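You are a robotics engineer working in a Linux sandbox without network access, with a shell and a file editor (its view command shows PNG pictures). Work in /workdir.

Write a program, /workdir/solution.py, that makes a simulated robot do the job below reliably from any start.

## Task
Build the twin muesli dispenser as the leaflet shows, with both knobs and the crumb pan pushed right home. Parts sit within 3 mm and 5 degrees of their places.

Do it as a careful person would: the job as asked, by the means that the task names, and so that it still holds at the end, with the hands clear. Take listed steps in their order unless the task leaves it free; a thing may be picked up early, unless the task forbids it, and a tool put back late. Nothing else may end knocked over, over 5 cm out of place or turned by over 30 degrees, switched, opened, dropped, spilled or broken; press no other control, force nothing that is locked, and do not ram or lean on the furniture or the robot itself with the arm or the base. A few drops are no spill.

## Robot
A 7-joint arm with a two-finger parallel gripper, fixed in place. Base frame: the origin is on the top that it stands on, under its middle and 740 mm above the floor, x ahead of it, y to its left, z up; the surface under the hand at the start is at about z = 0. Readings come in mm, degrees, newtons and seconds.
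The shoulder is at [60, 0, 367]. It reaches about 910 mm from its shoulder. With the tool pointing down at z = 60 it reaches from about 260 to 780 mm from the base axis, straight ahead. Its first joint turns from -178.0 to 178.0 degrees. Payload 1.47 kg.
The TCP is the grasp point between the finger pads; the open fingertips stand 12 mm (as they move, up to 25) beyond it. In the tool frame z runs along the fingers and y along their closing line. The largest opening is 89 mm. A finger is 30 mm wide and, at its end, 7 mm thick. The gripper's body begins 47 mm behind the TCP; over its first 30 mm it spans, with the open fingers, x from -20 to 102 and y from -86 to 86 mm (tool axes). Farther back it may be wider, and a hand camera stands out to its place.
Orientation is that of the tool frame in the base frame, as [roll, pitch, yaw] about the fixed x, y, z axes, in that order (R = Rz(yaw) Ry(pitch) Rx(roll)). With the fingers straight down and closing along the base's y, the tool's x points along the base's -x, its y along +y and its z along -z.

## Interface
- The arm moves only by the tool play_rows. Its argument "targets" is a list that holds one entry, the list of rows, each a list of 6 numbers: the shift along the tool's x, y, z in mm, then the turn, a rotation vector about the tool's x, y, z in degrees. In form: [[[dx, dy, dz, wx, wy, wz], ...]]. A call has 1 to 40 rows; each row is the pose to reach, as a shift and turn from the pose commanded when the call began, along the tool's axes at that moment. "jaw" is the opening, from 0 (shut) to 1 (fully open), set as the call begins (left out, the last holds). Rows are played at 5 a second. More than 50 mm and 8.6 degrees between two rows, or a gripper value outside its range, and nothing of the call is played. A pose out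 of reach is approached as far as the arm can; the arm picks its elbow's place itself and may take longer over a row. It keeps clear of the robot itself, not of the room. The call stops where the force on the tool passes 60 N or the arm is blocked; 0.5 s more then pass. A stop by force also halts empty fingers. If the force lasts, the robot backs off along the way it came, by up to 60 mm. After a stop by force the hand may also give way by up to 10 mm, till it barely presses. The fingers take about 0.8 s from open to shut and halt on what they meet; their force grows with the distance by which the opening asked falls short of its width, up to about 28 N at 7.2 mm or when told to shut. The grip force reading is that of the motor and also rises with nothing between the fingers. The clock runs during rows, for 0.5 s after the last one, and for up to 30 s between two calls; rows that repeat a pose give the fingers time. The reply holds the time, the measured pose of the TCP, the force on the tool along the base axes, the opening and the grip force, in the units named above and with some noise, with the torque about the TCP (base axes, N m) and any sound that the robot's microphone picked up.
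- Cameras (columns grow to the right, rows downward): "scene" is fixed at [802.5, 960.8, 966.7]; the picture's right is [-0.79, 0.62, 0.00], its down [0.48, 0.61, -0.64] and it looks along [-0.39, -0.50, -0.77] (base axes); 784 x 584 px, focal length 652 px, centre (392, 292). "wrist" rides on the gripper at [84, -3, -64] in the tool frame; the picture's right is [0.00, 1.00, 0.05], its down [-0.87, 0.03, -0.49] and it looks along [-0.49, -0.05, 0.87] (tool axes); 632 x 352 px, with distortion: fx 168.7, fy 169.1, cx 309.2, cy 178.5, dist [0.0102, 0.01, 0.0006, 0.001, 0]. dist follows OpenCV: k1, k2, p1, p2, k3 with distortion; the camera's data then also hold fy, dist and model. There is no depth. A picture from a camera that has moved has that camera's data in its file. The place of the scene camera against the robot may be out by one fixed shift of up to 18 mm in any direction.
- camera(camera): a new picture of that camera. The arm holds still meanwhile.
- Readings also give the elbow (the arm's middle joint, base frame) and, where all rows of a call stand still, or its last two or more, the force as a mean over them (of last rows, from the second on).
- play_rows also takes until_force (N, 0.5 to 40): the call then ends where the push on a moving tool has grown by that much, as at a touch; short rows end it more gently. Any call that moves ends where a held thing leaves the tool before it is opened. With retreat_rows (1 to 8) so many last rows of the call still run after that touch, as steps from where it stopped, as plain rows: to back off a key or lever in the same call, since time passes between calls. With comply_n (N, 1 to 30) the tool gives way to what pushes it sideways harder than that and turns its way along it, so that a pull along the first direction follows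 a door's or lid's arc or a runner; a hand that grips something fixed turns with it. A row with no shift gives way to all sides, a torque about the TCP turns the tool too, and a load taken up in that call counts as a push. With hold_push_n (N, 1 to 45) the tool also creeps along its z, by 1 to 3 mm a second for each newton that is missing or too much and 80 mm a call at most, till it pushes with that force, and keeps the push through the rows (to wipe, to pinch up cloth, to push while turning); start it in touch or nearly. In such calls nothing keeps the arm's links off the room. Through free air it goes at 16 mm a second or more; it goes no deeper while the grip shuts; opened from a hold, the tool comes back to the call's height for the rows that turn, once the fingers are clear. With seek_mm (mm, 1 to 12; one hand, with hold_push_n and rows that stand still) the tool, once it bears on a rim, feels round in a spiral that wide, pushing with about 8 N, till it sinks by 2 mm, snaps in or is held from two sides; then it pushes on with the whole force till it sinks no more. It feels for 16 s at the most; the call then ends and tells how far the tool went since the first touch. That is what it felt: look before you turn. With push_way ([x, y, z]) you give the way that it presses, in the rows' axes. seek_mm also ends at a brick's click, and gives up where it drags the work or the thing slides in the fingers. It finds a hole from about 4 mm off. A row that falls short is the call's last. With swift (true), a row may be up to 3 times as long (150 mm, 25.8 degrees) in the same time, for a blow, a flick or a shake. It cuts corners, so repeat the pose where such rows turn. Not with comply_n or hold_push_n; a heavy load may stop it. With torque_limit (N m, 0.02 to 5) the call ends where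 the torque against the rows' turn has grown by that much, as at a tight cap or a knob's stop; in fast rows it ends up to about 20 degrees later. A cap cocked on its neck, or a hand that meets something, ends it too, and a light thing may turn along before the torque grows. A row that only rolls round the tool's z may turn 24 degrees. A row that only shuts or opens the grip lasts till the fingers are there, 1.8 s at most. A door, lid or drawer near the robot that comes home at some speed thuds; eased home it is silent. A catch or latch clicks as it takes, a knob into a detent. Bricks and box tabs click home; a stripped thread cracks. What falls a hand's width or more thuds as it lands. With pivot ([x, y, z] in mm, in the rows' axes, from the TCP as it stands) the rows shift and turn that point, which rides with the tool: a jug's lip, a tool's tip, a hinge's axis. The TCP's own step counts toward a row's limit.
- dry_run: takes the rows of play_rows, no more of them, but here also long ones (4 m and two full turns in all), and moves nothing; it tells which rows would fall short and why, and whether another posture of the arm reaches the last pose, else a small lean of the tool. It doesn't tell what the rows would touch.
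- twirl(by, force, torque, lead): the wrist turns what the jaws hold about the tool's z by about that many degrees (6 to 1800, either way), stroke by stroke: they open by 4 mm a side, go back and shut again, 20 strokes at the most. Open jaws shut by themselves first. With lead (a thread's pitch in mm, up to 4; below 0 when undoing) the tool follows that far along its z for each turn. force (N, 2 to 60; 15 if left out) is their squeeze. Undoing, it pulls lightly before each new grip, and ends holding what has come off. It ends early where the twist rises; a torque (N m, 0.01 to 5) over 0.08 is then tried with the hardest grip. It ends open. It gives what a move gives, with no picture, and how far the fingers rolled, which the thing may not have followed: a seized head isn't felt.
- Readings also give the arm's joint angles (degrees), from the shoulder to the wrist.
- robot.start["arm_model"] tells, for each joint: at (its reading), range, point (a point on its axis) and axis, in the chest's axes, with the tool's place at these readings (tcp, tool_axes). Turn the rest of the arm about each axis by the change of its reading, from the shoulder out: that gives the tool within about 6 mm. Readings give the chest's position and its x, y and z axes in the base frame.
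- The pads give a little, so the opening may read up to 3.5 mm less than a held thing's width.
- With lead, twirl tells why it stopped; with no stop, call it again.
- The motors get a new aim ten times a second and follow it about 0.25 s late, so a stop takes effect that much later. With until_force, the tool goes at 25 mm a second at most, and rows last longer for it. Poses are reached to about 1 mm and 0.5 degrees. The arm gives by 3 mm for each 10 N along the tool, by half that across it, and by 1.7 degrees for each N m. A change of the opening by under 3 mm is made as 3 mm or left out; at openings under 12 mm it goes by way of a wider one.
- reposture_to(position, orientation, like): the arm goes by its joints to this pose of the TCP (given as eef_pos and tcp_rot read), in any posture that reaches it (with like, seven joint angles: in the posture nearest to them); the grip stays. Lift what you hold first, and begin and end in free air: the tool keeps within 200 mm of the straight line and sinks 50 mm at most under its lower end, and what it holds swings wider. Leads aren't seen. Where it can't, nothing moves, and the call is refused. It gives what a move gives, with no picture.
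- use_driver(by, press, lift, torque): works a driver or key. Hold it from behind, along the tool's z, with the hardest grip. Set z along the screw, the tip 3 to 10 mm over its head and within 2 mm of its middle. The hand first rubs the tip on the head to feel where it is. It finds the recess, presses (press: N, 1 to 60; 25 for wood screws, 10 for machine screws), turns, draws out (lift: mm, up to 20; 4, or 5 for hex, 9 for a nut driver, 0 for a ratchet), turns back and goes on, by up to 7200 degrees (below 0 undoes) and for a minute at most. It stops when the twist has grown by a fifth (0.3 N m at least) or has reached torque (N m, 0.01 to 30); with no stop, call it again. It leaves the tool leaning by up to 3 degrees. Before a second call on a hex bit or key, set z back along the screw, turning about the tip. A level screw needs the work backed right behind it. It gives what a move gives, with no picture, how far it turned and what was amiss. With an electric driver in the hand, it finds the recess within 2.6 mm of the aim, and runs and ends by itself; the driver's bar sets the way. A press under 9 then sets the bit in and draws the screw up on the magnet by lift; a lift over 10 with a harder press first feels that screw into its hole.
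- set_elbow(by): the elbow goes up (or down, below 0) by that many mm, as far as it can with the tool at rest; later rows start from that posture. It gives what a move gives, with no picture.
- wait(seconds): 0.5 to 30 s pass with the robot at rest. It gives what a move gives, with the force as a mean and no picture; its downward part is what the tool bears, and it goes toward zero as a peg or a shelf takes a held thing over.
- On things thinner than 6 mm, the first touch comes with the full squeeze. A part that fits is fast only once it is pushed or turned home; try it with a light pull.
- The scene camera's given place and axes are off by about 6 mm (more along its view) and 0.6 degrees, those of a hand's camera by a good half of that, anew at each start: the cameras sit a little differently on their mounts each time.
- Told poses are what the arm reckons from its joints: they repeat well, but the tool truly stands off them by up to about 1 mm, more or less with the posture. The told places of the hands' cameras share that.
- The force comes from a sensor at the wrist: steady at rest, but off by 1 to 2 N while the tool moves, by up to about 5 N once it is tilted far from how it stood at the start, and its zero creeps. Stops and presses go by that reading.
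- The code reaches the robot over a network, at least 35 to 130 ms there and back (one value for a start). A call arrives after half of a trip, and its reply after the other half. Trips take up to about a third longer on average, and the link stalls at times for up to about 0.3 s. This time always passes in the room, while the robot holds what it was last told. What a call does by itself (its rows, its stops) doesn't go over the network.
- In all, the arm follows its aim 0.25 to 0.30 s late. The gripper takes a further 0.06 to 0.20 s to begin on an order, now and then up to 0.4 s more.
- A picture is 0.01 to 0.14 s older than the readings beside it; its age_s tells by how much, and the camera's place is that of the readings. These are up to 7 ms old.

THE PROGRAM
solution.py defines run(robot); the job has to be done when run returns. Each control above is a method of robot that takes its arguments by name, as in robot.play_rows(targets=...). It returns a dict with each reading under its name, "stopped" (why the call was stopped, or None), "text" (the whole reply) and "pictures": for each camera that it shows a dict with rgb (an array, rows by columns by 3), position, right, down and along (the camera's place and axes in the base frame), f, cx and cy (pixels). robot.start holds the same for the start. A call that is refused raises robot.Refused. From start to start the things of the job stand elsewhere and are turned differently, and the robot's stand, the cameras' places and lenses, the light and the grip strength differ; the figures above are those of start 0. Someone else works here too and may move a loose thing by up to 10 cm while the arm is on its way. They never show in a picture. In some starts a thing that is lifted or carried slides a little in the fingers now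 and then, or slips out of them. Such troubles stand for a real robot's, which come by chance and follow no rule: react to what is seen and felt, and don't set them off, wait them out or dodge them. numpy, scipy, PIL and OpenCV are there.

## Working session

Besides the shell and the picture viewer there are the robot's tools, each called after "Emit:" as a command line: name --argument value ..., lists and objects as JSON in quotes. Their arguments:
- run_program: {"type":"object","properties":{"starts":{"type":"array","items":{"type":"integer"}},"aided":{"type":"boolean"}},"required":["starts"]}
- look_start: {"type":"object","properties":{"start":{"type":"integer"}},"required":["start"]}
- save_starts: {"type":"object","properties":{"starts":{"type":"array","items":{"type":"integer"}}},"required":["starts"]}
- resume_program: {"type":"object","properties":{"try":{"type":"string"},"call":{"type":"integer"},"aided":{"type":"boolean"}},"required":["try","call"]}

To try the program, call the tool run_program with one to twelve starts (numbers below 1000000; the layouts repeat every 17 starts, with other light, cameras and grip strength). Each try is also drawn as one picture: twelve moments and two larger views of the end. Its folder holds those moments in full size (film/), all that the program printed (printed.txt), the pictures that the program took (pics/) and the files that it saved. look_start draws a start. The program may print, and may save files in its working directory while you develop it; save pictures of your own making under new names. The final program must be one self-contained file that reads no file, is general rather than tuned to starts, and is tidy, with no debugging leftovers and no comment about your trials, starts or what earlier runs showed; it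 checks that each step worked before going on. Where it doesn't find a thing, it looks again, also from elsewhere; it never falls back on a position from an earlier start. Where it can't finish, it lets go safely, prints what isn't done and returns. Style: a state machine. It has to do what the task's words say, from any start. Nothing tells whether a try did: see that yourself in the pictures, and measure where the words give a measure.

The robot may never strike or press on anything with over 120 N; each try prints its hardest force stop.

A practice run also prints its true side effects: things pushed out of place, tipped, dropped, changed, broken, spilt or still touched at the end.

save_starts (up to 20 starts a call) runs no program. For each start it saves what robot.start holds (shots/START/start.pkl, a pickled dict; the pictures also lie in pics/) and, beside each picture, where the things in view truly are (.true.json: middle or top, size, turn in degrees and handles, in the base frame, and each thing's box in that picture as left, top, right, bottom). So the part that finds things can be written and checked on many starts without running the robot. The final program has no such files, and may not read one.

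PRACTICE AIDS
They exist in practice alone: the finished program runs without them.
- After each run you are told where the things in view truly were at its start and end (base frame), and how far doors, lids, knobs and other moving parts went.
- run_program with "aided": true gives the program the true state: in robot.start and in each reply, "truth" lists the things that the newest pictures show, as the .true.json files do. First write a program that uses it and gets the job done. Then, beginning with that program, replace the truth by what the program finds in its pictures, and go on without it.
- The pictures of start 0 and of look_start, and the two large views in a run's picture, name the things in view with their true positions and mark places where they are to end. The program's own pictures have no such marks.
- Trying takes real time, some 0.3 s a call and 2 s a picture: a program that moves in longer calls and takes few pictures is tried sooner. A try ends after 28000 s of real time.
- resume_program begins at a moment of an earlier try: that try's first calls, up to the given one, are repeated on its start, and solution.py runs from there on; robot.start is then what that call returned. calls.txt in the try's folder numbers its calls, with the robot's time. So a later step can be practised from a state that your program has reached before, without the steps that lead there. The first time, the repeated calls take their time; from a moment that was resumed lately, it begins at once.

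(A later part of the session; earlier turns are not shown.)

Emit:
run_program --starts '[96,97,99,127]' --aided false

```text
start 96: the program ran to its end; ended at 1020 s after 783 calls; force stops 0; side effects: none; picture: runs/047_start96/film.png
truly, at the start (base frame, mm): crumb pan middle [460.0, 192.0, 13.0], turned 83.0 degrees; muesli tag middle [528.0, 1.0, 23.0], turned -86.0 degrees; chute middle [203.0, -23.0, 41.0], turned 79.0 degrees; paddle wheel middle [304.0, -45.0, 15.0], turned 103.0 degrees; portion knob middle [499.0, -70.0, 17.0], turned 98.0 degrees; hopper middle [279.0, -206.0, 77.0], turned -66.0 degrees; hopper lid middle [484.0, -196.0, 11.0], turned -94.0 degrees; granola tag middle [439.0, 434.0, 23.0], turned -69.0 degrees; chute middle [221.0, 670.0, 41.0], turned 128.0 degrees; paddle wheel middle [318.0, 443.0, 15.0], turned 57.0 degrees; portion knob middle [456.0, 348.0, 17.0], turned 161.0 degrees; hopper middle [148.0, 525.0, 69.0], turned 38.0 degrees; hopper lid middle [394.0, 637.0, 11.0], turned 69.0 degrees; dispenser stand middle [273.0, 192.0, 63.0], turned 89.0 degrees; parts rest middle [445.0, 410.0, 6.0], turned 92.0 degrees; parts rest middle [499.0, -32.0, 6.0], turned 93.0 degrees
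truly, at the end (base frame, mm): crumb pan middle [268.0, 192.0, 23.0], turned 89.0 degrees; muesli tag middle [294.0, 65.0, 141.0], turned 89.0 degrees; chute middle [261.0, 126.0, 141.0], turned 89.0 degrees; paddle wheel middle [260.0, 126.0, 148.0], turned -91.0 degrees; portion knob middle [280.0, 259.0, 148.0], turned 89.0 degrees; hopper middle [265.0, 259.0, 247.0], turned 88.0 degrees; hopper lid middle [261.0, 125.0, 330.0], turned -91.0 degrees; granola tag middle [299.0, 317.0, 141.0], turned -91.0 degrees; chute middle [265.0, 260.0, 141.0], turned 89.0 degrees; paddle wheel middle [264.0, 259.0, 148.0], turned 89.0 degrees; portion knob middle [276.0, 125.0, 148.0], turned 89.0 degrees; hopper middle [261.0, 126.0, 247.0], turned 89.0 degrees; hopper lid middle [264.0, 258.0, 330.0], turned 88.0 degrees; dispenser stand middle [273.0, 192.0, 63.0], turned 89.0 degrees
APPROACH: the hopper is not where it was
The dispenser is built.

start 97: the program ran to its end; ended at 1061 s after 747 calls; force stops 0; side effects: none; picture: runs/047_start97/film.png
truly, at the start (base frame, mm): crumb pan middle [442.0, 301.0, 14.0], turned 98.0 degrees; muesli tag middle [438.0, -143.0, 24.0], turned -150.0 degrees; chute middle [196.0, 51.0, 42.0], turned 90.0 degrees; paddle wheel middle [393.0, 81.0, 17.0], turned 90.0 degrees; portion knob middle [510.0, 94.0, 18.0], turned 115.0 degrees; hopper middle [224.0, -66.0, 77.0], turned -88.0 degrees; hopper lid middle [400.0, 483.0, 13.0], turned -97.0 degrees; granola tag middle [486.0, 145.0, 24.0], turned -67.0 degrees; chute middle [160.0, 517.0, 42.0], turned 152.0 degrees; paddle wheel middle [284.0, 512.0, 17.0], turned 95.0 degrees; portion knob middle [369.0, -132.0, 18.0], turned 19.0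 degrees; hopper middle [172.0, 639.0, 68.0], turned 89.0 degrees; hopper lid middle [369.0, 636.0, 13.0], turned 82.0 degrees; parts rest middle [489.0, 126.0, 8.0], turned 120.0 degrees; parts rest middle [404.0, -122.0, 8.0], turned 19.0 degrees; dispenser stand middle [265.0, 304.0, 63.0], turned 96.0 degrees
truly, at the end (base frame, mm): crumb pan middle [258.0, 305.0, 24.0], turned 96.0 degrees; muesli tag middle [299.0, 185.0, 138.0], turned -84.0 degrees; chute middle [246.0, 367.0, 139.0], turned 96.0 degrees; paddle wheel middle [259.0, 238.0, 145.0], turned 97.0 degrees; portion knob middle [275.0, 240.0, 145.0], turned 97.0 degrees; hopper middle [246.0, 367.0, 241.0], turned -84.0 degrees; hopper lid middle [246.0, 367.0, 321.0], turned -84.0 degrees; granola tag middle [272.0, 428.0, 138.0], turned -84.0 degrees; chute middle [261.0, 239.0, 139.0], turned -84.0 degrees; paddle wheel middle [244.0, 366.0, 145.0], turned 96.0 degrees; portion knob middle [260.0, 368.0, 145.0], turned 96.0 degrees; hopper middle [261.0, 239.0, 241.0], turned 97.0 degrees; hopper lid middle [261.0, 239.0, 321.0], turned -83.0 degrees; dispenser stand middle [263.0, 304.0, 63.0], turned 96.0 degrees
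APPROACH: the lid is not where it was
APPROACH: the lid is not where it was
The dispenser is built.

start 99: the program ran to its end; ended at 1140 s after 840 calls; force stops 0; side effects: none; picture: runs/047_start99/film.png
truly, at the start (base frame, mm): crumb pan middle [479.0, 16.0, 16.0], turned 89.0 degrees; muesli tag middle [360.0, -341.0, 27.0], turned 84.0 degrees; chute middle [226.0, -139.0, 46.0], turned 40.0 degrees; paddle wheel middle [307.0, -125.0, 18.0], turned 87.0 degrees; portion knob middle [424.0, -224.0, 20.0], turned 80.0 degrees; hopper middle [219.0, -316.0, 75.0], turned -131.0 degrees; hopper lid middle [529.0, 257.0, 14.0], turned 58.0 degrees; granola tag middle [484.0, -155.0, 27.0], turned -114.0 degrees; chute middle [287.0, 391.0, 46.0], turned -52.0 degrees; paddle wheel middle [362.0, 331.0, 18.0], turned 74.0 degrees; portion knob middle [389.0, -278.0, 20.0], turned -96.0 degrees; hopper middle [427.0, 463.0, 84.0], turned -93.0 degrees; hopper lid middle [617.0, 520.0, 14.0], turned 170.0 degrees; dispenser stand middle [306.0, 94.0, 68.0], turned 76.0 degrees; parts rest middle [444.0, -173.0, 9.0], turned 77.0 degrees
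truly, at the end (base frame, mm): crumb pan middle [301.0, 96.0, 26.0], turned 76.0 degrees; muesli tag middle [299.0, -40.0, 150.0], turned -104.0 degrees; chute middle [279.0, 28.0, 151.0], turned 77.0 degrees; paddle wheel middle [311.0, 165.0, 158.0], turned -104.0 degrees; portion knob middle [293.0, 24.0, 158.0], turned 77.0 degrees; hopper middle [279.0, 29.0, 262.0], turned -104.0 degrees; hopper lid middle [312.0, 165.0, 349.0], turned 75.0 degrees; granola tag middle [362.0, 217.0, 150.0], turned -104.0 degrees; chute middle [312.0, 165.0, 151.0], turned 76.0 degrees; paddle wheel middle [277.0, 28.0, 158.0], turned -103.0 degrees; portion knob middle [327.0, 161.0, 158.0], turned 76.0 degrees; hopper middle [313.0, 165.0, 262.0], turned -104.0 degrees; hopper lid middle [279.0, 28.0, 349.0], turned -104.0 degrees
The dispenser is built.

start 127: the program ran to its end; ended at 1296 s after 895 calls; force stops 0; side effects: none; picture: runs/047_start127/film.png
truly, at the start (base frame, mm): crumb pan middle [598.0, -23.0, 10.0], turned 40.0 degrees; muesli tag middle [277.0, -396.0, 20.0], turned 11.0 degrees; chute middle [295.0, 153.0, 38.0], turned -62.0 degrees; paddle wheel middle [259.0, -75.0, 12.0], turned 25.0 degrees; portion knob middle [449.0, -245.0, 14.0], turned 79.0 degrees; hopper middle [144.0, -306.0, 65.0], turned -44.0 degrees; hopper lid middle [694.0, 140.0, 8.0], turned -129.0 degrees; granola tag middle [472.0, -189.0, 20.0], turned 78.0 degrees; chute middle [507.0, 397.0, 38.0], turned -161.0 degrees; paddle wheel middle [618.0, 289.0, 12.0], turned 35.0 degrees; portion knob middle [223.0, -397.0, 14.0], turned 12.0 degrees; hopper middle [624.0, 486.0, 34.0], turned -139.0 degrees; hopper lid middle [839.0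, 296.0, 8.0], turned 81.0 degrees; dispenser stand middle [449.0, 90.0, 59.0], turned 53.0 degrees; leaflet middle [431.0, 526.0, 117.0], turned 49.0 degrees
truly, at the end (base frame, mm): crumb pan middle [443.0, 95.0, 20.0], turned 54.0 degrees; muesli tag middle [392.0, -24.0, 137.0], turned 54.0 degrees; chute middle [400.0, 44.0, 138.0], turned -126.0 degrees; paddle wheel middle [477.0, 153.0, 144.0], turned -126.0 degrees; portion knob middle [490.0, 143.0, 144.0], turned 54.0 degrees; hopper middle [479.0, 153.0, 243.0], turned -126.0 degrees; hopper lid middle [400.0, 44.0, 326.0], turned -126.0 degrees; granola tag middle [540.0, 181.0, 137.0], turned 54.0 degrees; chute middle [478.0, 153.0, 138.0], turned -126.0 degrees; paddle wheel middle [399.0, 45.0, 144.0], turned 54.0 degrees; portion knob middle [412.0, 36.0, 144.0], turned 54.0 degrees; hopper middle [400.0, 44.0, 243.0], turned -126.0 degrees; hopper lid middle [479.0, 154.0, 326.0], turned -126.0 degrees; dispenser stand middle [447.0, 92.0, 59.0], turned 54.0 degrees
APPROACH: something has been moved
The dispenser is built.
```

```bash
cd /workdir && python3 judge.py <<'EOF'
96: s 273 192 63 89|pan 268 192 23 89|m 294 65 141 89|c 261 126 141 89|w 260 126 148 -91|k 280 259 148 89|h 265 259 247 88|l 261 125 330 -91|g 299 317 141 -91|c 265 260 141 89|w 264 259 148 89|k 276 125 148 89|h 261 126 247 89|l 264 258 330 88
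97: s 263 304 63 96|pan 258 305 24 96|m 299 185 138 -84|c 246 367 139 96|w 259 238 145 97|k 275 240 145 97|h 246 367 241 -84|l 246 367 321 -84|g 272 428 138 -84|c 261 239 139 -84|w 244 366 145 96|k 260 368 145 96|h 261 239 241 97|l 261 239 321 -83
99: S 306 94 68 76|pan 301 96 26 76|m 299 -40 150 -104|c 279 28 151 77|w 311 165 158 -104|k 293 24 158 77|h 279 29 262 -104|l 312 165 349 75|g 362 217 150 -104|c 312 165 151 76|w 277 28 158 -103|k 327 161 158 76|h 313 165 262 -104|l 279 28 349 -104
127: s 447 92 59 54|pan 443 95 20 54|m 392 -24 137 54|c 400 44 138 -126|w 477 153 144 -126|k 490 143 144 54|h 479 153 243 -126|l 400 44 326 -126|g 540 181 137 54|c 478 153 138 -126|w 399 45 144 54|k 412 36 144 54|h 400 44 243 -126|l 479 154 326 -126
EOF
cp solution.py /tmp/solution_v1.py; cp solution.py /workdir/solution_v1.py.txt
```

```text
96 13 parts, scale 0.985, worst 1.7 mm, worst turn 1:
97 13 parts, scale 0.952, worst 2.5 mm, worst turn 1: w[-0.4, 1.9, 0.1] w[-1.0, 2.3, 0.1]
99 13 parts, scale 1.037, worst 2.2 mm, worst turn 1: w[-0.7, 1.9, 0.8]
127 13 parts, scale 0.985, worst 2.1 mm, worst turn 0: l[2.0, 0.6, 0.0]
```

View /workdir/runs/047_start127/film.png

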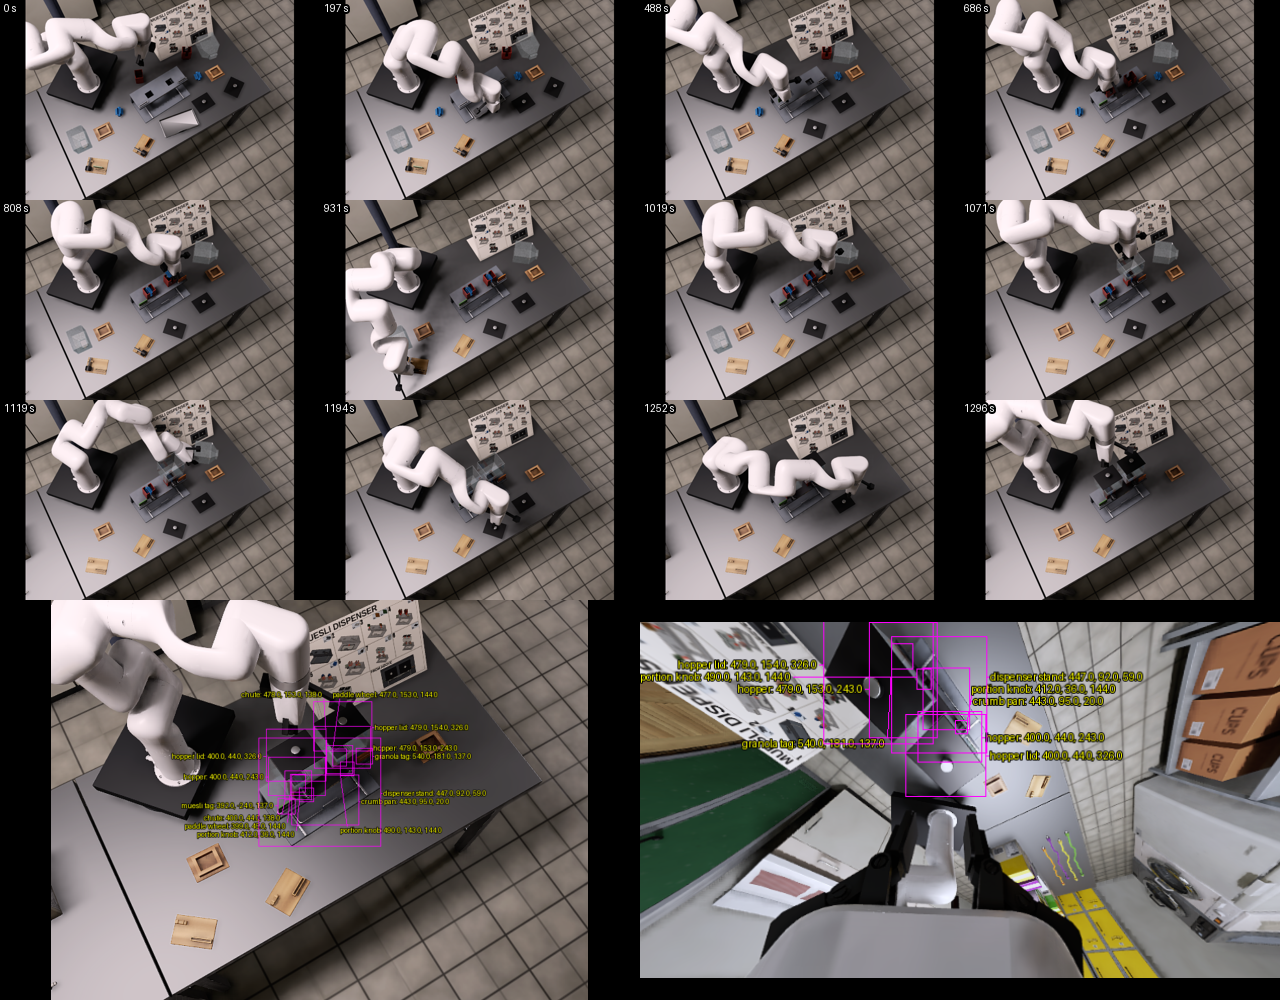

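Emit:
run_program --starts '[100,101,102,103]' --aided false

```text
start 100: the program ran to its end; ended at 1076 s after 763 calls; force stops 0; side effects: none; picture: runs/048_start100/film.png
truly, at the start (base frame, mm): crumb pan middle [475.0, -279.0, 12.0], turned 22.0 degrees; muesli tag middle [283.0, -403.0, 22.0], turned -122.0 degrees; chute middle [-79.0, -355.0, 40.0], turned 89.0 degrees; paddle wheel middle [177.0, -301.0, 14.0], turned 56.0 degrees; portion knob middle [238.0, -437.0, 16.0], turned 41.0 degrees; hopper middle [27.0, -311.0, 76.0], turned -178.0 degrees; hopper lid middle [137.0, -485.0, 11.0], turned -45.0 degrees; granola tag middle [666.0, -155.0, 22.0], turned -132.0 degrees; chute middle [496.0, -8.0, 40.0], turned 95.0 degrees; paddle wheel middle [584.0, -92.0, 14.0], turned 39.0 degrees; portion knob middle [612.0, -197.0, 16.0], turned 43.0 degrees; hopper middle [655.0, 5.0, 67.0], turned -20.0 degrees; hopper lid middle [838.0, -34.0, 11.0], turned 84.0 degrees; leaflet middle [494.0, 302.0, 138.0], turned 34.0 degrees; hopper holder middle [596.0, 67.0, 6.0], turned 36.0 degrees; dispenser stand middle [338.0, -146.0, 61.0], turned 34.0 degrees
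truly, at the end (base frame, mm): crumb pan middle [334.0, -142.0, 22.0], turned 34.0 degrees; muesli tag middle [248.0, -235.0, 139.0], turned -146.0 degrees; chute middle [278.0, -174.0, 139.0], turned -146.0 degrees; paddle wheel middle [386.0, -99.0, 146.0], turned -146.0 degrees; portion knob middle [395.0, -113.0, 145.0], turned 34.0 degrees; hopper middle [388.0, -101.0, 244.0], turned -146.0 degrees; hopper lid middle [388.0, -100.0, 326.0], turned -146.0 degrees; granola tag middle [454.0, -95.0, 139.0], turned -146.0 degrees; chute middle [387.0, -100.0, 139.0], turned 34.0 degrees; paddle wheel middle [278.0, -173.0, 146.0], turned -146.0 degrees; portion knob middle [286.0, -186.0, 145.0], turned 34.0 degrees; hopper middle [278.0, -174.0, 244.0], turned 34.0 degrees; hopper lid middle [278.0, -173.0, 326.0], turned -146.0 degrees
The dispenser is built.

start 101: the program ran to its end; ended at 1106 s after 823 calls; force stops 0; side effects: none; picture: runs/048_start101/film.png
truly, at the start (base frame, mm): crumb pan middle [558.0, 70.0, 18.0], turned 51.0 degrees; muesli tag middle [485.0, -71.0, 28.0], turned -113.0 degrees; chute middle [323.0, 295.0, 47.0], turned -59.0 degrees; paddle wheel middle [211.0, 26.0, 20.0], turned 53.0 degrees; portion knob middle [443.0, -136.0, 22.0], turned 68.0 degrees; hopper middle [265.0, -254.0, 74.0], turned 132.0 degrees; hopper lid middle [319.0, -153.0, 16.0], turned -40.0 degrees; granola tag middle [733.0, 247.0, 28.0], turned -138.0 degrees; chute middle [812.0, 303.0, 47.0], turned -106.0 degrees; paddle wheel middle [601.0, 351.0, 20.0], turned 40.0 degrees; portion knob middle [655.0, 237.0, 22.0], turned 43.0 degrees; hopper middle [668.0, 592.0, 74.0], turned 22.0 degrees; hopper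 lid middle [754.0, 404.0, 16.0], turned 32.0 degrees; dispenser stand middle [439.0, 190.0, 68.0], turned 52.0 degrees; parts rest middle [694.0, 253.0, 11.0], turned 49.0 degrees; hopper holder middle [597.0, 495.0, 11.0], turned 49.0 degrees
truly, at the end (base frame, mm): crumb pan middle [435.0, 194.0, 28.0], turned 52.0 degrees; muesli tag middle [378.0, 75.0, 148.0], turned -129.0 degrees; chute middle [388.0, 143.0, 148.0], turned -128.0 degrees; paddle wheel middle [472.0, 250.0, 155.0], turned -128.0 degrees; portion knob middle [485.0, 240.0, 155.0], turned 52.0 degrees; hopper middle [473.0, 248.0, 256.0], turned -128.0 degrees; hopper lid middle [473.0, 248.0, 340.0], turned 51.0 degrees; granola tag middle [537.0, 275.0, 148.0], turned -128.0 degrees; chute middle [473.0, 249.0, 148.0], turned 52.0 degrees; paddle wheel middle [387.0, 144.0, 155.0], turned 52.0 degrees; portion knob middle [400.0, 134.0, 155.0], turned 52.0 degrees; hopper middle [388.0, 143.0, 256.0], turned 52.0 degrees; hopper lid middle [388.0, 142.0, 340.0], turned 51.0 degrees
The dispenser is built.

start 102: the program ran to its end; ended at 1154 s after 880 calls; force stops 0; side effects: none; picture: runs/048_start102/film.png
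truly, at the start (base frame, mm): crumb pan middle [487.0, 317.0, 18.0], turned 94.0 degrees; muesli tag middle [508.0, 535.0, 29.0], turned -99.0 degrees; chute middle [187.0, 66.0, 48.0], turned 81.0 degrees; paddle wheel middle [311.0, 96.0, 20.0], turned 88.0 degrees; portion knob middle [404.0, -4.0, 22.0], turned -13.0 degrees; hopper middle [279.0, -138.0, 76.0], turned 178.0 degrees; hopper lid middle [491.0, 124.0, 16.0], turned -84.0 degrees; granola tag middle [454.0, -48.0, 29.0], turned 166.0 degrees; chute middle [152.0, 374.0, 48.0], turned -112.0 degrees; paddle wheel middle [370.0, 565.0, 20.0], turned 113.0 degrees; portion knob middle [471.0, 473.0, 22.0], turned 86.0 degrees; hopper middle [364.0, 784.0, 76.0], turned 178.0 degrees; hopper lid middle [526.0, 645.0, 16.0], turned 0.0 degrees; parts rest middle [442.0, -15.0, 11.0], turned -13.0 degrees; hopper holder middle [291.0, -22.0, 11.0], turned 82.0 degrees
truly, at the end (base frame, mm): crumb pan middle [287.0, 315.0, 28.0], turned 83.0 degrees; muesli tag middle [300.0, 180.0, 151.0], turned -97.0 degrees; chute middle [290.0, 383.0, 151.0], turned 82.0 degrees; paddle wheel middle [289.0, 383.0, 158.0], turned -98.0 degrees; portion knob middle [287.0, 244.0, 158.0], turned 83.0 degrees; hopper middle [290.0, 383.0, 261.0], turned -98.0 degrees; hopper lid middle [272.0, 245.0, 347.0], turned -97.0 degrees; granola tag middle [332.0, 441.0, 151.0], turned 82.0 degrees; chute middle [272.0, 245.0, 151.0], turned -97.0 degrees; paddle wheel middle [271.0, 246.0, 158.0], turned 83.0 degrees; portion knob middle [305.0, 381.0, 158.0], turned 82.0 degrees; hopper middle [272.0, 245.0, 261.0], turned -97.0 degrees; hopper lid middle [290.0, 382.0, 347.0], turned -98.0 degrees
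GRASP: the fingers did not close on the pan
APPROACH: the pan is not where it was
The dispenser is built.

start 103: the program ran to its end; ended at 1171 s after 842 calls; force stops 0; side effects: none; picture: runs/048_start103/film.png
truly, at the start (base frame, mm): crumb pan middle [521.0, 262.0, 10.0], turned 84.0 degrees; muesli tag middle [511.0, 504.0, 21.0], turned 98.0 degrees; chute middle [145.0, 339.0, 39.0], turned 88.0 degrees; paddle wheel middle [396.0, 54.0, 13.0], turned 83.0 degrees; portion knob middle [474.0, 2.0, 14.0], turned 95.0 degrees; hopper middle [225.0, -8.0, 76.0], turned -89.0 degrees; hopper lid middle [385.0, -168.0, 9.0], turned 120.0 degrees; granola tag middle [508.0, 59.0, 21.0], turned 66.0 degrees; chute middle [256.0, 613.0, 39.0], turned 76.0 degrees; paddle wheel middle [418.0, 533.0, 13.0], turned 81.0 degrees; portion knob middle [506.0, 421.0, 14.0], turned 99.0 degrees; hopper middle [371.0, 763.0, 67.0], turned 2.0 degrees; hopper lid middle [542.0, 678.0, 9.0], turned 35.0 degrees; leaflet middle [68.0, 641.0, 123.0], turned 85.0 degrees; dispenser stand middle [336.0, 313.0, 61.0], turned 84.0 degrees; hopper holder middle [361.0, 646.0, 4.0], turned 99.0 degrees
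truly, at the end (base frame, mm): crumb pan middle [331.0, 314.0, 20.0], turned 84.0 degrees; muesli tag middle [347.0, 183.0, 140.0], turned 84.0 degrees; chute middle [332.0, 381.0, 140.0], turned 84.0 degrees; paddle wheel middle [318.0, 247.0, 147.0], turned 84.0 degrees; portion knob middle [347.0, 379.0, 147.0], turned 84.0 degrees; hopper middle [332.0, 381.0, 247.0], turned 84.0 degrees; hopper lid middle [319.0, 247.0, 331.0], turned 85.0 degrees; granola tag middle [372.0, 438.0, 140.0], turned 85.0 degrees; chute middle [319.0, 246.0, 140.0], turned 85.0 degrees; paddle wheel middle [331.0, 380.0, 147.0], turned 84.0 degrees; portion knob middle [334.0, 245.0, 147.0], turned 84.0 degrees; hopper middle [319.0, 247.0, 247.0], turned 85.0 degrees; hopper lid middle [333.0, 381.0, 331.0], turned -96.0 degrees
APPROACH: stopped in row 8: the force on the tool changed by as much as was asked; the commanded pose now lies on the row's line, as far along as the tool got
APPROACH: the pan is not where it was
The dispenser is built.
```

```bash
cd /workdir && python3 judge.py <<'EOF'
100: S 338 -146 61 34|pan 334 -142 22 34|m 248 -235 139 -146|c 278 -174 139 -146|w 386 -99 146 -146|k 395 -113 145 34|h 388 -101 244 -146|l 388 -100 326 -146|g 454 -95 139 -146|c 387 -100 139 34|w 278 -173 146 -146|k 286 -186 145 34|h 278 -174 244 34|l 278 -173 326 -146
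101: S 439 190 68 52|pan 435 194 28 52|m 378 75 148 -129|c 388 143 148 -128|w 472 250 155 -128|k 485 240 155 52|h 473 248 256 -128|l 473 248 340 51|g 537 275 148 -128|c 473 249 148 52|w 387 144 155 52|k 400 134 155 52|h 388 143 256 52|l 388 142 340 51
102: S 291 313 69.5 82.6|pan 287 315 28 83|m 300 180 151 -97|c 290 383 151 82|w 289 383 158 -98|k 287 244 158 83|h 290 383 261 -98|l 272 245 347 -97|g 332 441 151 82|c 272 245 151 -97|w 271 246 158 83|k 305 381 158 82|h 272 245 261 -97|l 290 382 347 -98
103: S 336 313 61 84|pan 331 314 20 84|m 347 183 140 84|c 332 381 140 84|w 318 247 147 84|k 347 379 147 84|h 332 381 247 84|l 319 247 331 85|g 372 438 140 85|c 319 246 140 85|w 331 380 147 84|k 334 245 147 84|h 319 247 247 85|l 333 381 331 -96
EOF
cat mont.py; for r in 102 103; do sed -n 38,85p runs/048_start$r/calls.txt | cut -c1-130; ls runs/048_start$r/pics | grep png | head -42 | tr '\n' ' '; echo; done
```

```text
100 13 parts, scale 0.978, worst 2.1 mm, worst turn 0: w[-0.7, 1.7, 0.9]
101 13 parts, scale 1.004, worst 1.9 mm, worst turn 1:
102 13 parts, scale 1.024, worst 1.7 mm, worst turn 1:
103 13 parts, scale 0.996, worst 1.7 mm, worst turn 1:
import sys,cv2,numpy as np
def mont(ims,cols,out,s=1.0,labels=None):
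    ims=[cv2.imread(i) if isinstance(i,str) else i for i in ims]
    ims=[cv2.resize(i,None,fx=s,fy=s,interpolation=cv2.INTER_AREA if s<1 else cv2.INTER_CUBIC) if s!=1 else i.copy() for i in ims]
    h=max(i.shape[0] for i in ims);w=max(i.shape[1] for i in ims)
    rows=(len(ims)+cols-1)//cols
    M=np.zeros((rows*h,cols*w,3),np.uint8)
    for k,i in enumerate(ims):
        if i.ndim==2: i=cv2.cvtColor(i,cv2.COLOR_GRAY2BGR)
        if labels: cv2.putText(i,str(labels[k]),(4,16),0,0.55,(0,255,255),2)
        M[k//cols*h:k//cols*h+i.shape[0],k%cols*w:k%cols*w+i.shape[1]]=i
    cv2.imwrite(out,M)
if __name__=='__main__':
    mont(sys.argv[4:],int(sys.argv[2]),sys.argv[1],float(sys.argv[3]),[a.split('/')[-1][:3] for a in sys.argv[4:]])
38 59.8 s reposture_to
39 59.8 s camera
40 62.0 s reposture_to
41 62.0 s camera
42 63.7 s reposture_to
43 63.8 s camera
44 63.9 s camera
45 95.6 s reposture_to
46 95.7 s camera
47 98.1 s reposture_to
48 99.5 s reposture_to
49 101.2 s reposture_to
50 102.8 s reposture_to
51 104.2 s reposture_to
52 105.7 s reposture_to
53 105.7 s camera
54 105.8 s camera
55 115.9 s reposture_to
56 117.3 s reposture_to
57 119.5 s reposture_to
58 121.1 s reposture_to
59 123.3 s reposture_to
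60 123.3 s camera
61 126.8 s reposture_to
62 129.4 s reposture_to
63 129.5 s camera
64 129.6 s camera
65 136.1 s reposture_to
66 138.3 s reposture_to
67 138.4 s camera
68 140.9 s reposture_to
69 140.9 s camera
70 141.0 s camera
71 150.4 s reposture_to
72 152.8 s play_rows
73 152.9 s camera
74 153.0 s camera
75 154.8 s play_rows
76 154.9 s camera
77 156.2 s play_rows
78 157.2 s play_rows
79 158.2 s play_rows
80 159.2 s play_rows
81 162.0 s play_rows
82 162.0 s camera
83 162.2 s camera
84 165.5 s play_rows
85 167.7 s play_rows
000_scene.png 000_wrist.png 002_scene.png 005_wrist.png 008_wrist.png 011_wrist.png 013_wrist.png 016_wrist.png 023_wrist.png 030_wrist.png 032_wrist.png 034_wrist.png 038_wrist.png 042_wrist.png 043_scene.png 045_wrist.png 047_wrist.png 050_wrist.png 052_wrist.png 053_scene.png 056_wrist.png 064_wrist.png 065_scene.png 073_wrist.png 076_wrist.png 077_scene.png 081_wrist.png 083_wrist.png 084_scene.png 088_wrist.png 089_scene.png 091_wrist.png 098_wrist.png 099_scene.png 108_wrist.png 109_scene.png 113_wrist.png 114_scene.png 116_wrist.png 122_wrist.png 128_wrist.png 129_scene.png 
38 77.8 s reposture_to
39 77.9 s camera
40 80.2 s reposture_to
41 83.2 s reposture_to
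42 85.4 s reposture_to
43 85.5 s camera
44 85.6 s camera
45 95.9 s reposture_to
46 97.9 s reposture_to
47 98.0 s camera
48 100.5 s reposture_to
49 102.8 s reposture_to
50 102.9 s camera
51 103.0 s camera
52 108.1 s reposture_to
53 110.5 s play_rows
54 110.6 s camera
55 110.7 s camera
56 112.7 s play_rows
57 112.8 s camera
58 114.2 s play_rows
59 115.2 s play_rows
60 116.2 s play_rows
61 117.3 s play_rows
62 119.4 s play_rows
63 121.1 s play_rows
64 124.1 s play_rows
65 127.2 s reposture_to
66 129.8 s reposture_to
67 131.7 s play_rows
68 131.8 s camera
69 131.9 s camera
70 136.5 s reposture_to
71 139.1 s reposture_to
72 141.0 s play_rows
73 141.1 s camera
74 141.2 s camera
75 143.1 s play_rows
76 143.2 s camera
77 144.6 s play_rows
78 145.6 s play_rows
79 146.6 s play_rows
80 147.7 s play_rows
81 150.6 s play_rows
82 150.6 s camera
83 153.2 s play_rows
84 155.1 s play_rows
85 156.1 s play_rows
000_scene.png 000_wrist.png 002_scene.png 004_wrist.png 006_wrist.png 010_wrist.png 012_wrist.png 015_wrist.png 018_wrist.png 021_wrist.png 023_wrist.png 025_wrist.png 029_wrist.png 033_wrist.png 034_scene.png 036_wrist.png 038_wrist.png 041_wrist.png 043_wrist.png 044_scene.png 047_wrist.png 052_wrist.png 053_scene.png 057_wrist.png 061_wrist.png 062_scene.png 066_wrist.png 067_scene.png 069_wrist.png 083_wrist.png 084_scene.png 089_wrist.png 090_scene.png 092_wrist.png 099_wrist.png 104_wrist.png 105_scene.png 108_wrist.png 109_scene.png 161_wrist.png 186_wrist.png 188_wrist.png 
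```

```bash
cd /workdir && python3 mont.py v/a.png 3 0.8 runs/048_start102/pics/{000_scene,089_scene,099_scene,088_wrist,091_wrist,098_wrist}.png && python3 mont.py v/b.png 3 0.8 runs/048_start103/pics/{000_scene,067_scene,084_scene,066_wrist,069_wrist,083_wrist}.png; sed -n 85,125p runs/048_start102/calls.txt | tr '\n' ';'; ls runs/048_start102/pics | grep png | sed -n 30,52p | tr '\n' ' '
```

```text
85 167.7 s play_rows;86 169.7 s play_rows;87 172.7 s play_rows;88 175.7 s reposture_to;89 178.3 s reposture_to;90 180.1 s play_rows;91 180.2 s camera;92 180.2 s camera;93 184.8 s reposture_to;94 187.4 s reposture_to;95 189.2 s play_rows;96 189.2 s camera;97 189.3 s camera;98 191.2 s play_rows;99 191.2 s camera;100 192.5 s play_rows;101 193.5 s play_rows;102 194.5 s play_rows;103 195.5 s play_rows;104 198.3 s play_rows;105 198.3 s camera;106 200.8 s play_rows;107 202.6 s play_rows;108 203.6 s play_rows;109 205.0 s reposture_to;110 205.1 s camera;111 205.1 s camera;112 207.5 s play_rows;113 210.9 s play_rows;114 211.0 s camera;115 211.0 s camera;116 213.0 s play_rows;117 214.0 s play_rows;118 214.9 s play_rows;119 215.9 s play_rows;120 216.9 s play_rows;121 217.9 s play_rows;122 218.9 s play_rows;123 219.9 s play_rows;124 220.9 s play_rows;125 221.9 s play_rows;088_wrist.png 089_scene.png 091_wrist.png 098_wrist.png 099_scene.png 108_wrist.png 109_scene.png 113_wrist.png 114_scene.png 116_wrist.png 122_wrist.png 128_wrist.png 129_scene.png 132_wrist.png 133_scene.png 151_wrist.png 177_wrist.png 179_wrist.png 180_scene.png 185_wrist.png 186_scene.png 188_wrist.png 194_wrist.png 
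```

View /workdir/v/a.png

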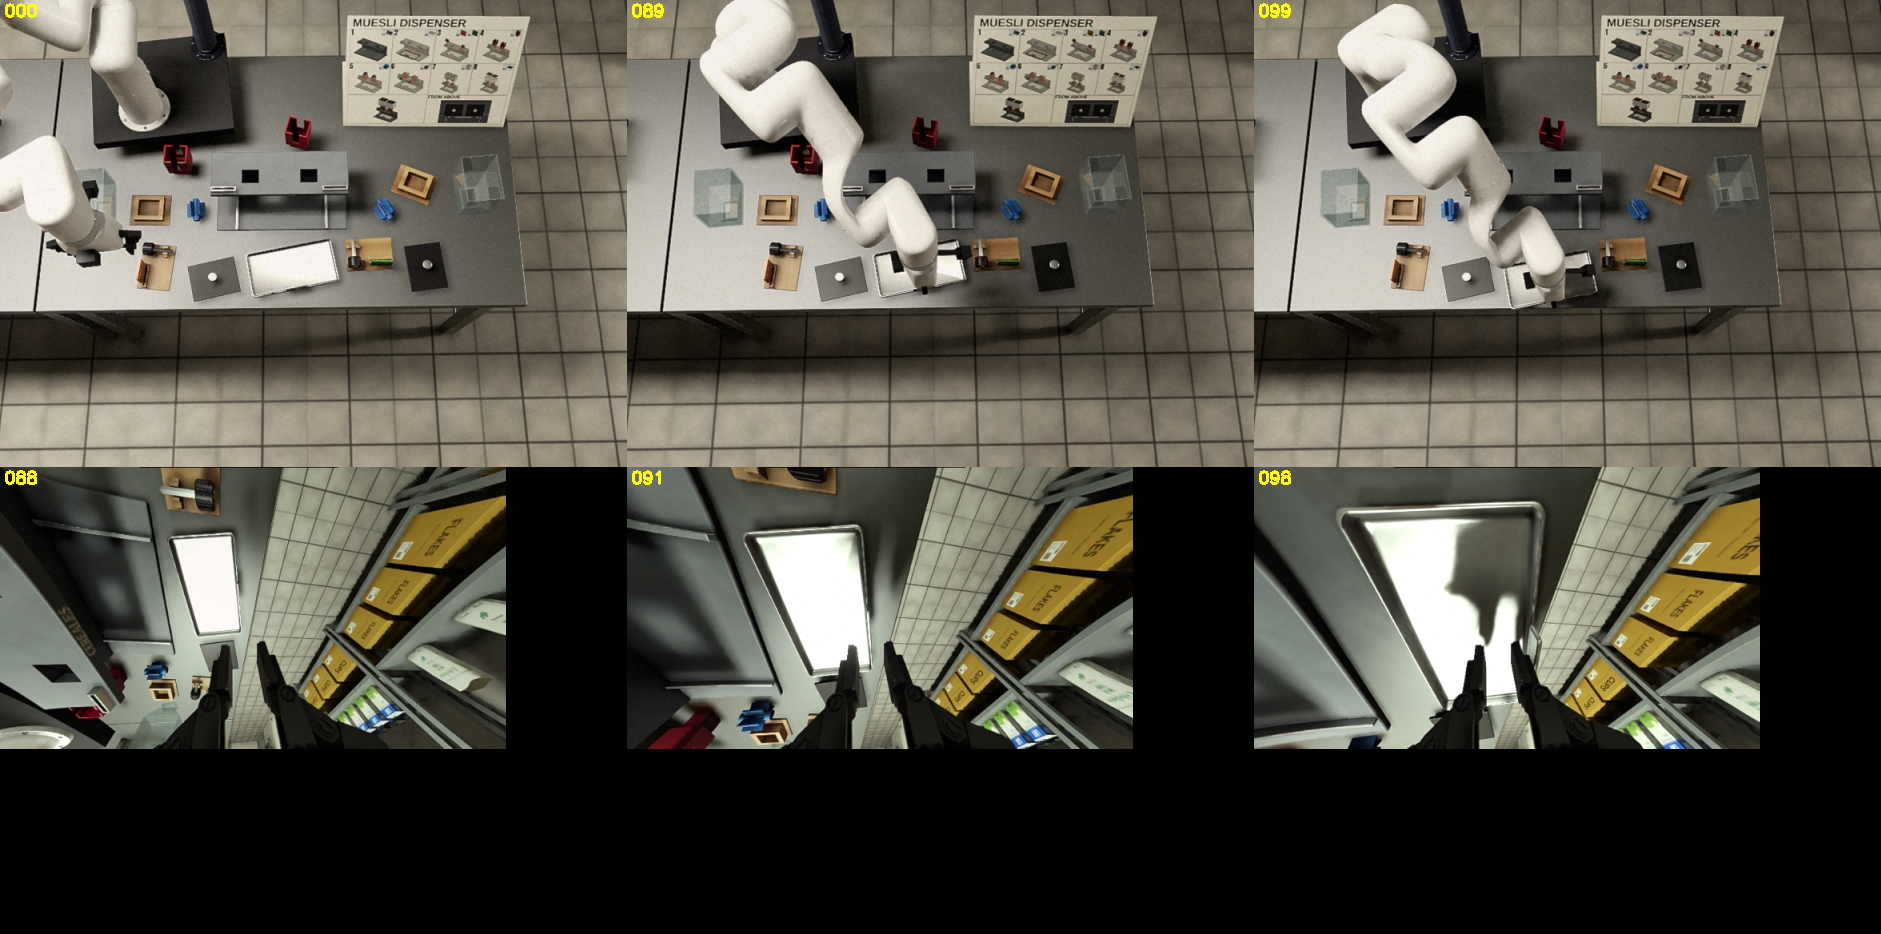

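View /workdir/v/b.png

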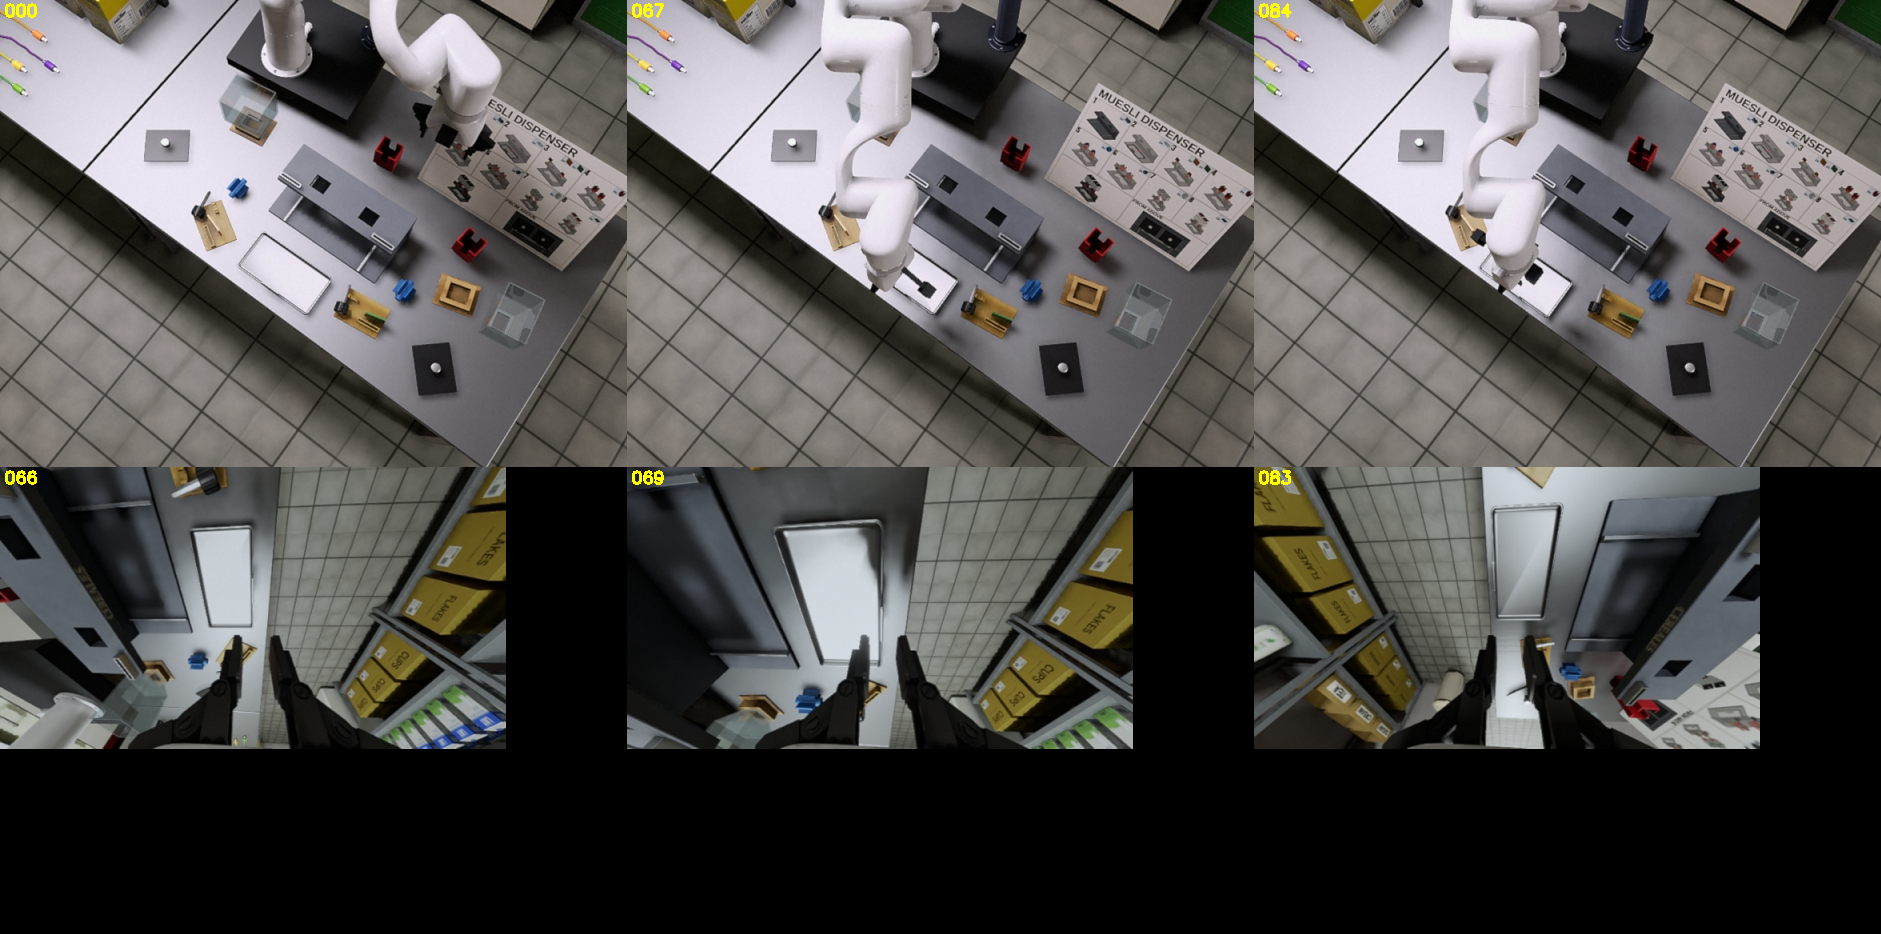

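Emit:
run_program --starts '[132,104,105,107]' --aided false

```text
start 132: the program ran to its end; ended at 2386 s after 1648 calls; force stops 0; side effects: mu hopper a on the floor; picture: runs/049_start132/film.png
truly, at the start (base frame, mm): crumb pan middle [526.0, -134.0, 12.0], turned -122.0 degrees; muesli tag middle [402.0, -320.0, 23.0], turned -142.0 degrees; chute middle [189.0, -126.0, 42.0], turned 75.0 degrees; paddle wheel middle [268.0, -186.0, 14.0], turned 46.0 degrees; portion knob middle [350.0, -361.0, 16.0], turned 45.0 degrees; hopper middle [3.0, -416.0, 50.0], turned -160.0 degrees; hopper lid middle [256.0, -415.0, 10.0], turned 61.0 degrees; granola tag middle [673.0, 33.0, 23.0], turned -156.0 degrees; chute middle [463.0, 230.0, 42.0], turned -168.0 degrees; paddle wheel middle [579.0, 144.0, 14.0], turned 15.0 degrees; portion knob middle [612.0, 3.0, 16.0], turned 31.0 degrees; hopper middle [649.0, 405.0, 71.0], turned 109.0 degrees; hopper lid middle [699.0, 260.0, 10.0], turned 143.0 degrees; dispenser stand middle [384.0, 2.0, 64.0], turned 50.0 degrees; leaflet middle [398.0, 466.0, 132.0], turned 49.0 degrees
truly, at the end (base frame, mm): 
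APPROACH: the pan is not where it was
CARRY: the stand or the part has shifted
LOWER: the hopper does not go in
LOWER: the hopper does not go in
CARRY: the held thing left the tool; the commanded pose is now the measured one
CARRY: the stand or the part has shifted
LOWER: the lid does not go in
LOWER: the lid does not go in
LOWER: the lid does not go in
LOWER: the lid does not go in
LOWER: the lid does not go in
LOWER: the lid does not go in
LOWER: the lid does not go in
LOWER: the lid does not go in
LOWER: the lid does not go in
LOWER: the lid does not go in
LOWER: the lid does not go in
LOWER: the lid does not go in
LOWER: the lid does not go in
LOWER: the lid does not go in
LOWER: the lid does not go in
Not fitted: left lid

start 104: the program ran to its end; ended at 969 s after 769 calls; force stops 0; side effects: none; picture: runs/049_start104/film.png
truly, at the start (base frame, mm): crumb pan middle [302.0, 413.0, 16.0], turned 124.0 degrees; muesli tag middle [227.0, 635.0, 26.0], turned -48.0 degrees; chute middle [236.0, 115.0, 44.0], turned 133.0 degrees; paddle wheel middle [329.0, 169.0, 18.0], turned 107.0 degrees; portion knob middle [537.0, -15.0, 20.0], turned 166.0 degrees; hopper middle [270.0, 2.0, 79.0], turned -58.0 degrees; hopper lid middle [448.0, 197.0, 15.0], turned 131.0 degrees; granola tag middle [475.0, 15.0, 26.0], turned -21.0 degrees; chute middle [22.0, 480.0, 44.0], turned -62.0 degrees; paddle wheel middle [112.0, 603.0, 18.0], turned 139.0 degrees; portion knob middle [274.0, 591.0, 20.0], turned 138.0 degrees; hopper middle [-45.0, 631.0, 70.0], turned 138.0 degrees; hopper lid middle [99.0, 753.0, 15.0], turned -86.0 degrees; parts rest middle [490.0, 0.0, 10.0], turned 161.0 degrees; dispenser stand middle [172.0, 335.0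, 65.0], turned 123.0 degrees; hopper holder middle [270.0, 2.0, 10.0], turned 122.0 degrees
truly, at the end (base frame, mm): crumb pan middle [167.0, 332.0, 26.0], turned 123.0 degrees; muesli tag middle [258.0, 244.0, 141.0], turned -57.0 degrees; chute middle [126.0, 384.0, 141.0], turned 123.0 degrees; paddle wheel middle [198.0, 274.0, 148.0], turned 123.0 degrees; portion knob middle [211.0, 282.0, 148.0], turned 123.0 degrees; hopper middle [126.0, 384.0, 245.0], turned 123.0 degrees; hopper lid middle [126.0, 384.0, 326.0], turned 123.0 degrees; granola tag middle [123.0, 450.0, 141.0], turned -57.0 degrees; chute middle [199.0, 275.0, 141.0], turned 123.0 degrees; paddle wheel middle [126.0, 382.0, 148.0], turned 123.0 degrees; portion knob middle [139.0, 391.0, 148.0], turned 123.0 degrees; hopper middle [199.0, 274.0, 245.0], turned 123.0 degrees; hopper lid middle [198.0, 273.0, 326.0], turned -57.0 degrees; dispenser stand middle [171.0, 335.0, 65.0], turned 123.0 degrees
The dispenser is built.

start 105: the program ran to its end; ended at 1232 s after 906 calls; force stops 0; side effects: none; picture: runs/049_start105/film.png
truly, at the start (base frame, mm): crumb pan middle [421.0, 220.0, 8.0], turned -73.0 degrees; muesli tag middle [401.0, 502.0, 19.0], turned -81.0 degrees; chute middle [201.0, -33.0, 37.0], turned 56.0 degrees; paddle wheel middle [324.0, -42.0, 11.0], turned 99.0 degrees; portion knob middle [528.0, -169.0, 12.0], turned -156.0 degrees; hopper middle [321.0, -186.0, 74.0], turned 132.0 degrees; hopper lid middle [498.0, 23.0, 7.0], turned -52.0 degrees; granola tag middle [470.0, -191.0, 19.0], turned 38.0 degrees; chute middle [71.0, 462.0, 37.0], turned -64.0 degrees; paddle wheel middle [367.0, 370.0, 11.0], turned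 98.0 degrees; portion knob middle [409.0, 447.0, 12.0], turned 109.0 degrees; hopper middle [87.0, 658.0, 65.0], turned -44.0 degrees; hopper lid middle [320.0, 661.0, 7.0], turned 156.0 degrees; dispenser stand middle [252.0, 207.0, 59.0], turned 102.0 degrees
truly, at the end (base frame, mm): crumb pan middle [246.0, 204.0, 18.0], turned 102.0 degrees; muesli tag middle [302.0, 87.0, 138.0], turned -78.0 degrees; chute middle [227.0, 271.0, 138.0], turned 102.0 degrees; paddle wheel middle [255.0, 138.0, 145.0], turned 102.0 degrees; portion knob middle [242.0, 273.0, 145.0], turned 102.0 degrees; hopper middle [257.0, 138.0, 246.0], turned 102.0 degrees; hopper lid middle [226.0, 271.0, 330.0], turned -78.0 degrees; granola tag middle [247.0, 337.0, 138.0], turned 102.0 degrees; chute middle [256.0, 139.0, 138.0], turned -78.0 degrees; paddle wheel middle [226.0, 270.0, 145.0], turned 102.0 degrees; portion knob middle [271.0, 142.0, 145.0], turned 102.0 degrees; hopper middle [226.0, 271.0, 246.0], turned -78.0 degrees; hopper lid middle [256.0, 137.0, 330.0], turned 102.0 degrees
APPROACH: the lid is not where it was
APPROACH: the lid is not where it was
APPROACH: the lid is not where it was
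APPROACH: the lid is not where it was
APPROACH: the lid is not where it was
APPROACH: the lid is not where it was
APPROACH: the lid is not where it was
APPROACH: the lid is gone
The dispenser is built.

start 107: the program ran to its end; ended at 1028 s after 785 calls; force stops 0; side effects: none; picture: runs/049_start107/film.png
truly, at the start (base frame, mm): crumb pan middle [417.0, -303.0, 17.0], turned 35.0 degrees; muesli tag middle [281.0, -413.0, 28.0], turned 39.0 degrees; chute middle [42.0, -213.0, 46.0], turned -15.0 degrees; paddle wheel middle [114.0, -275.0, 19.0], turned 71.0 degrees; portion knob middle [231.0, -445.0, 21.0], turned 30.0 degrees; hopper middle [-38.0, -331.0, 82.0], turned -154.0 degrees; hopper lid middle [28.0, -509.0, 16.0], turned -13.0 degrees; granola tag middle [650.0, -171.0, 28.0], turned -126.0 degrees; chute middle [313.0, 5.0, 46.0], turned -119.0 degrees; paddle wheel middle [537.0, -108.0, 19.0], turned 42.0 degrees; portion knob middle [602.0, -209.0, 21.0], turned 45.0 degrees; hopper middle [527.0, 93.0, 74.0], turned -67.0 degrees; hopper lid middle [807.0, -18.0, 16.0], turned 38.0 degrees; dispenser stand middle [318.0, -154.0, 68.0], turned 34.0 degrees; parts rest middle [631.0, -184.0, 11.0], turned 45.0 degrees; hopper holder middle [613.0, 12.0, 11.0], turned 64.0 degrees
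truly, at the end (base frame, mm): crumb pan middle [312.0, -147.0, 27.0], turned 34.0 degrees; muesli tag middle [223.0, -242.0, 146.0], turned 35.0 degrees; chute middle [254.0, -181.0, 147.0], turned 34.0 degrees; paddle wheel middle [254.0, -179.0, 153.0], turned -146.0 degrees; portion knob middle [263.0, -192.0, 153.0], turned 34.0 degrees; hopper middle [255.0, -181.0, 254.0], turned 34.0 degrees; hopper lid middle [365.0, -104.0, 337.0], turned -146.0 degrees; granola tag middle [433.0, -98.0, 146.0], turned -145.0 degrees; chute middle [365.0, -104.0, 147.0], turned -146.0 degrees; paddle wheel middle [364.0, -103.0, 153.0], turned 34.0 degrees; portion knob middle [373.0, -117.0, 153.0], turned 34.0 degrees; hopper middle [365.0, -104.0, 254.0], turned -146.0 degrees; hopper lid middle [254.0, -181.0, 337.0], turned 34.0 degrees
The dispenser is built.
```

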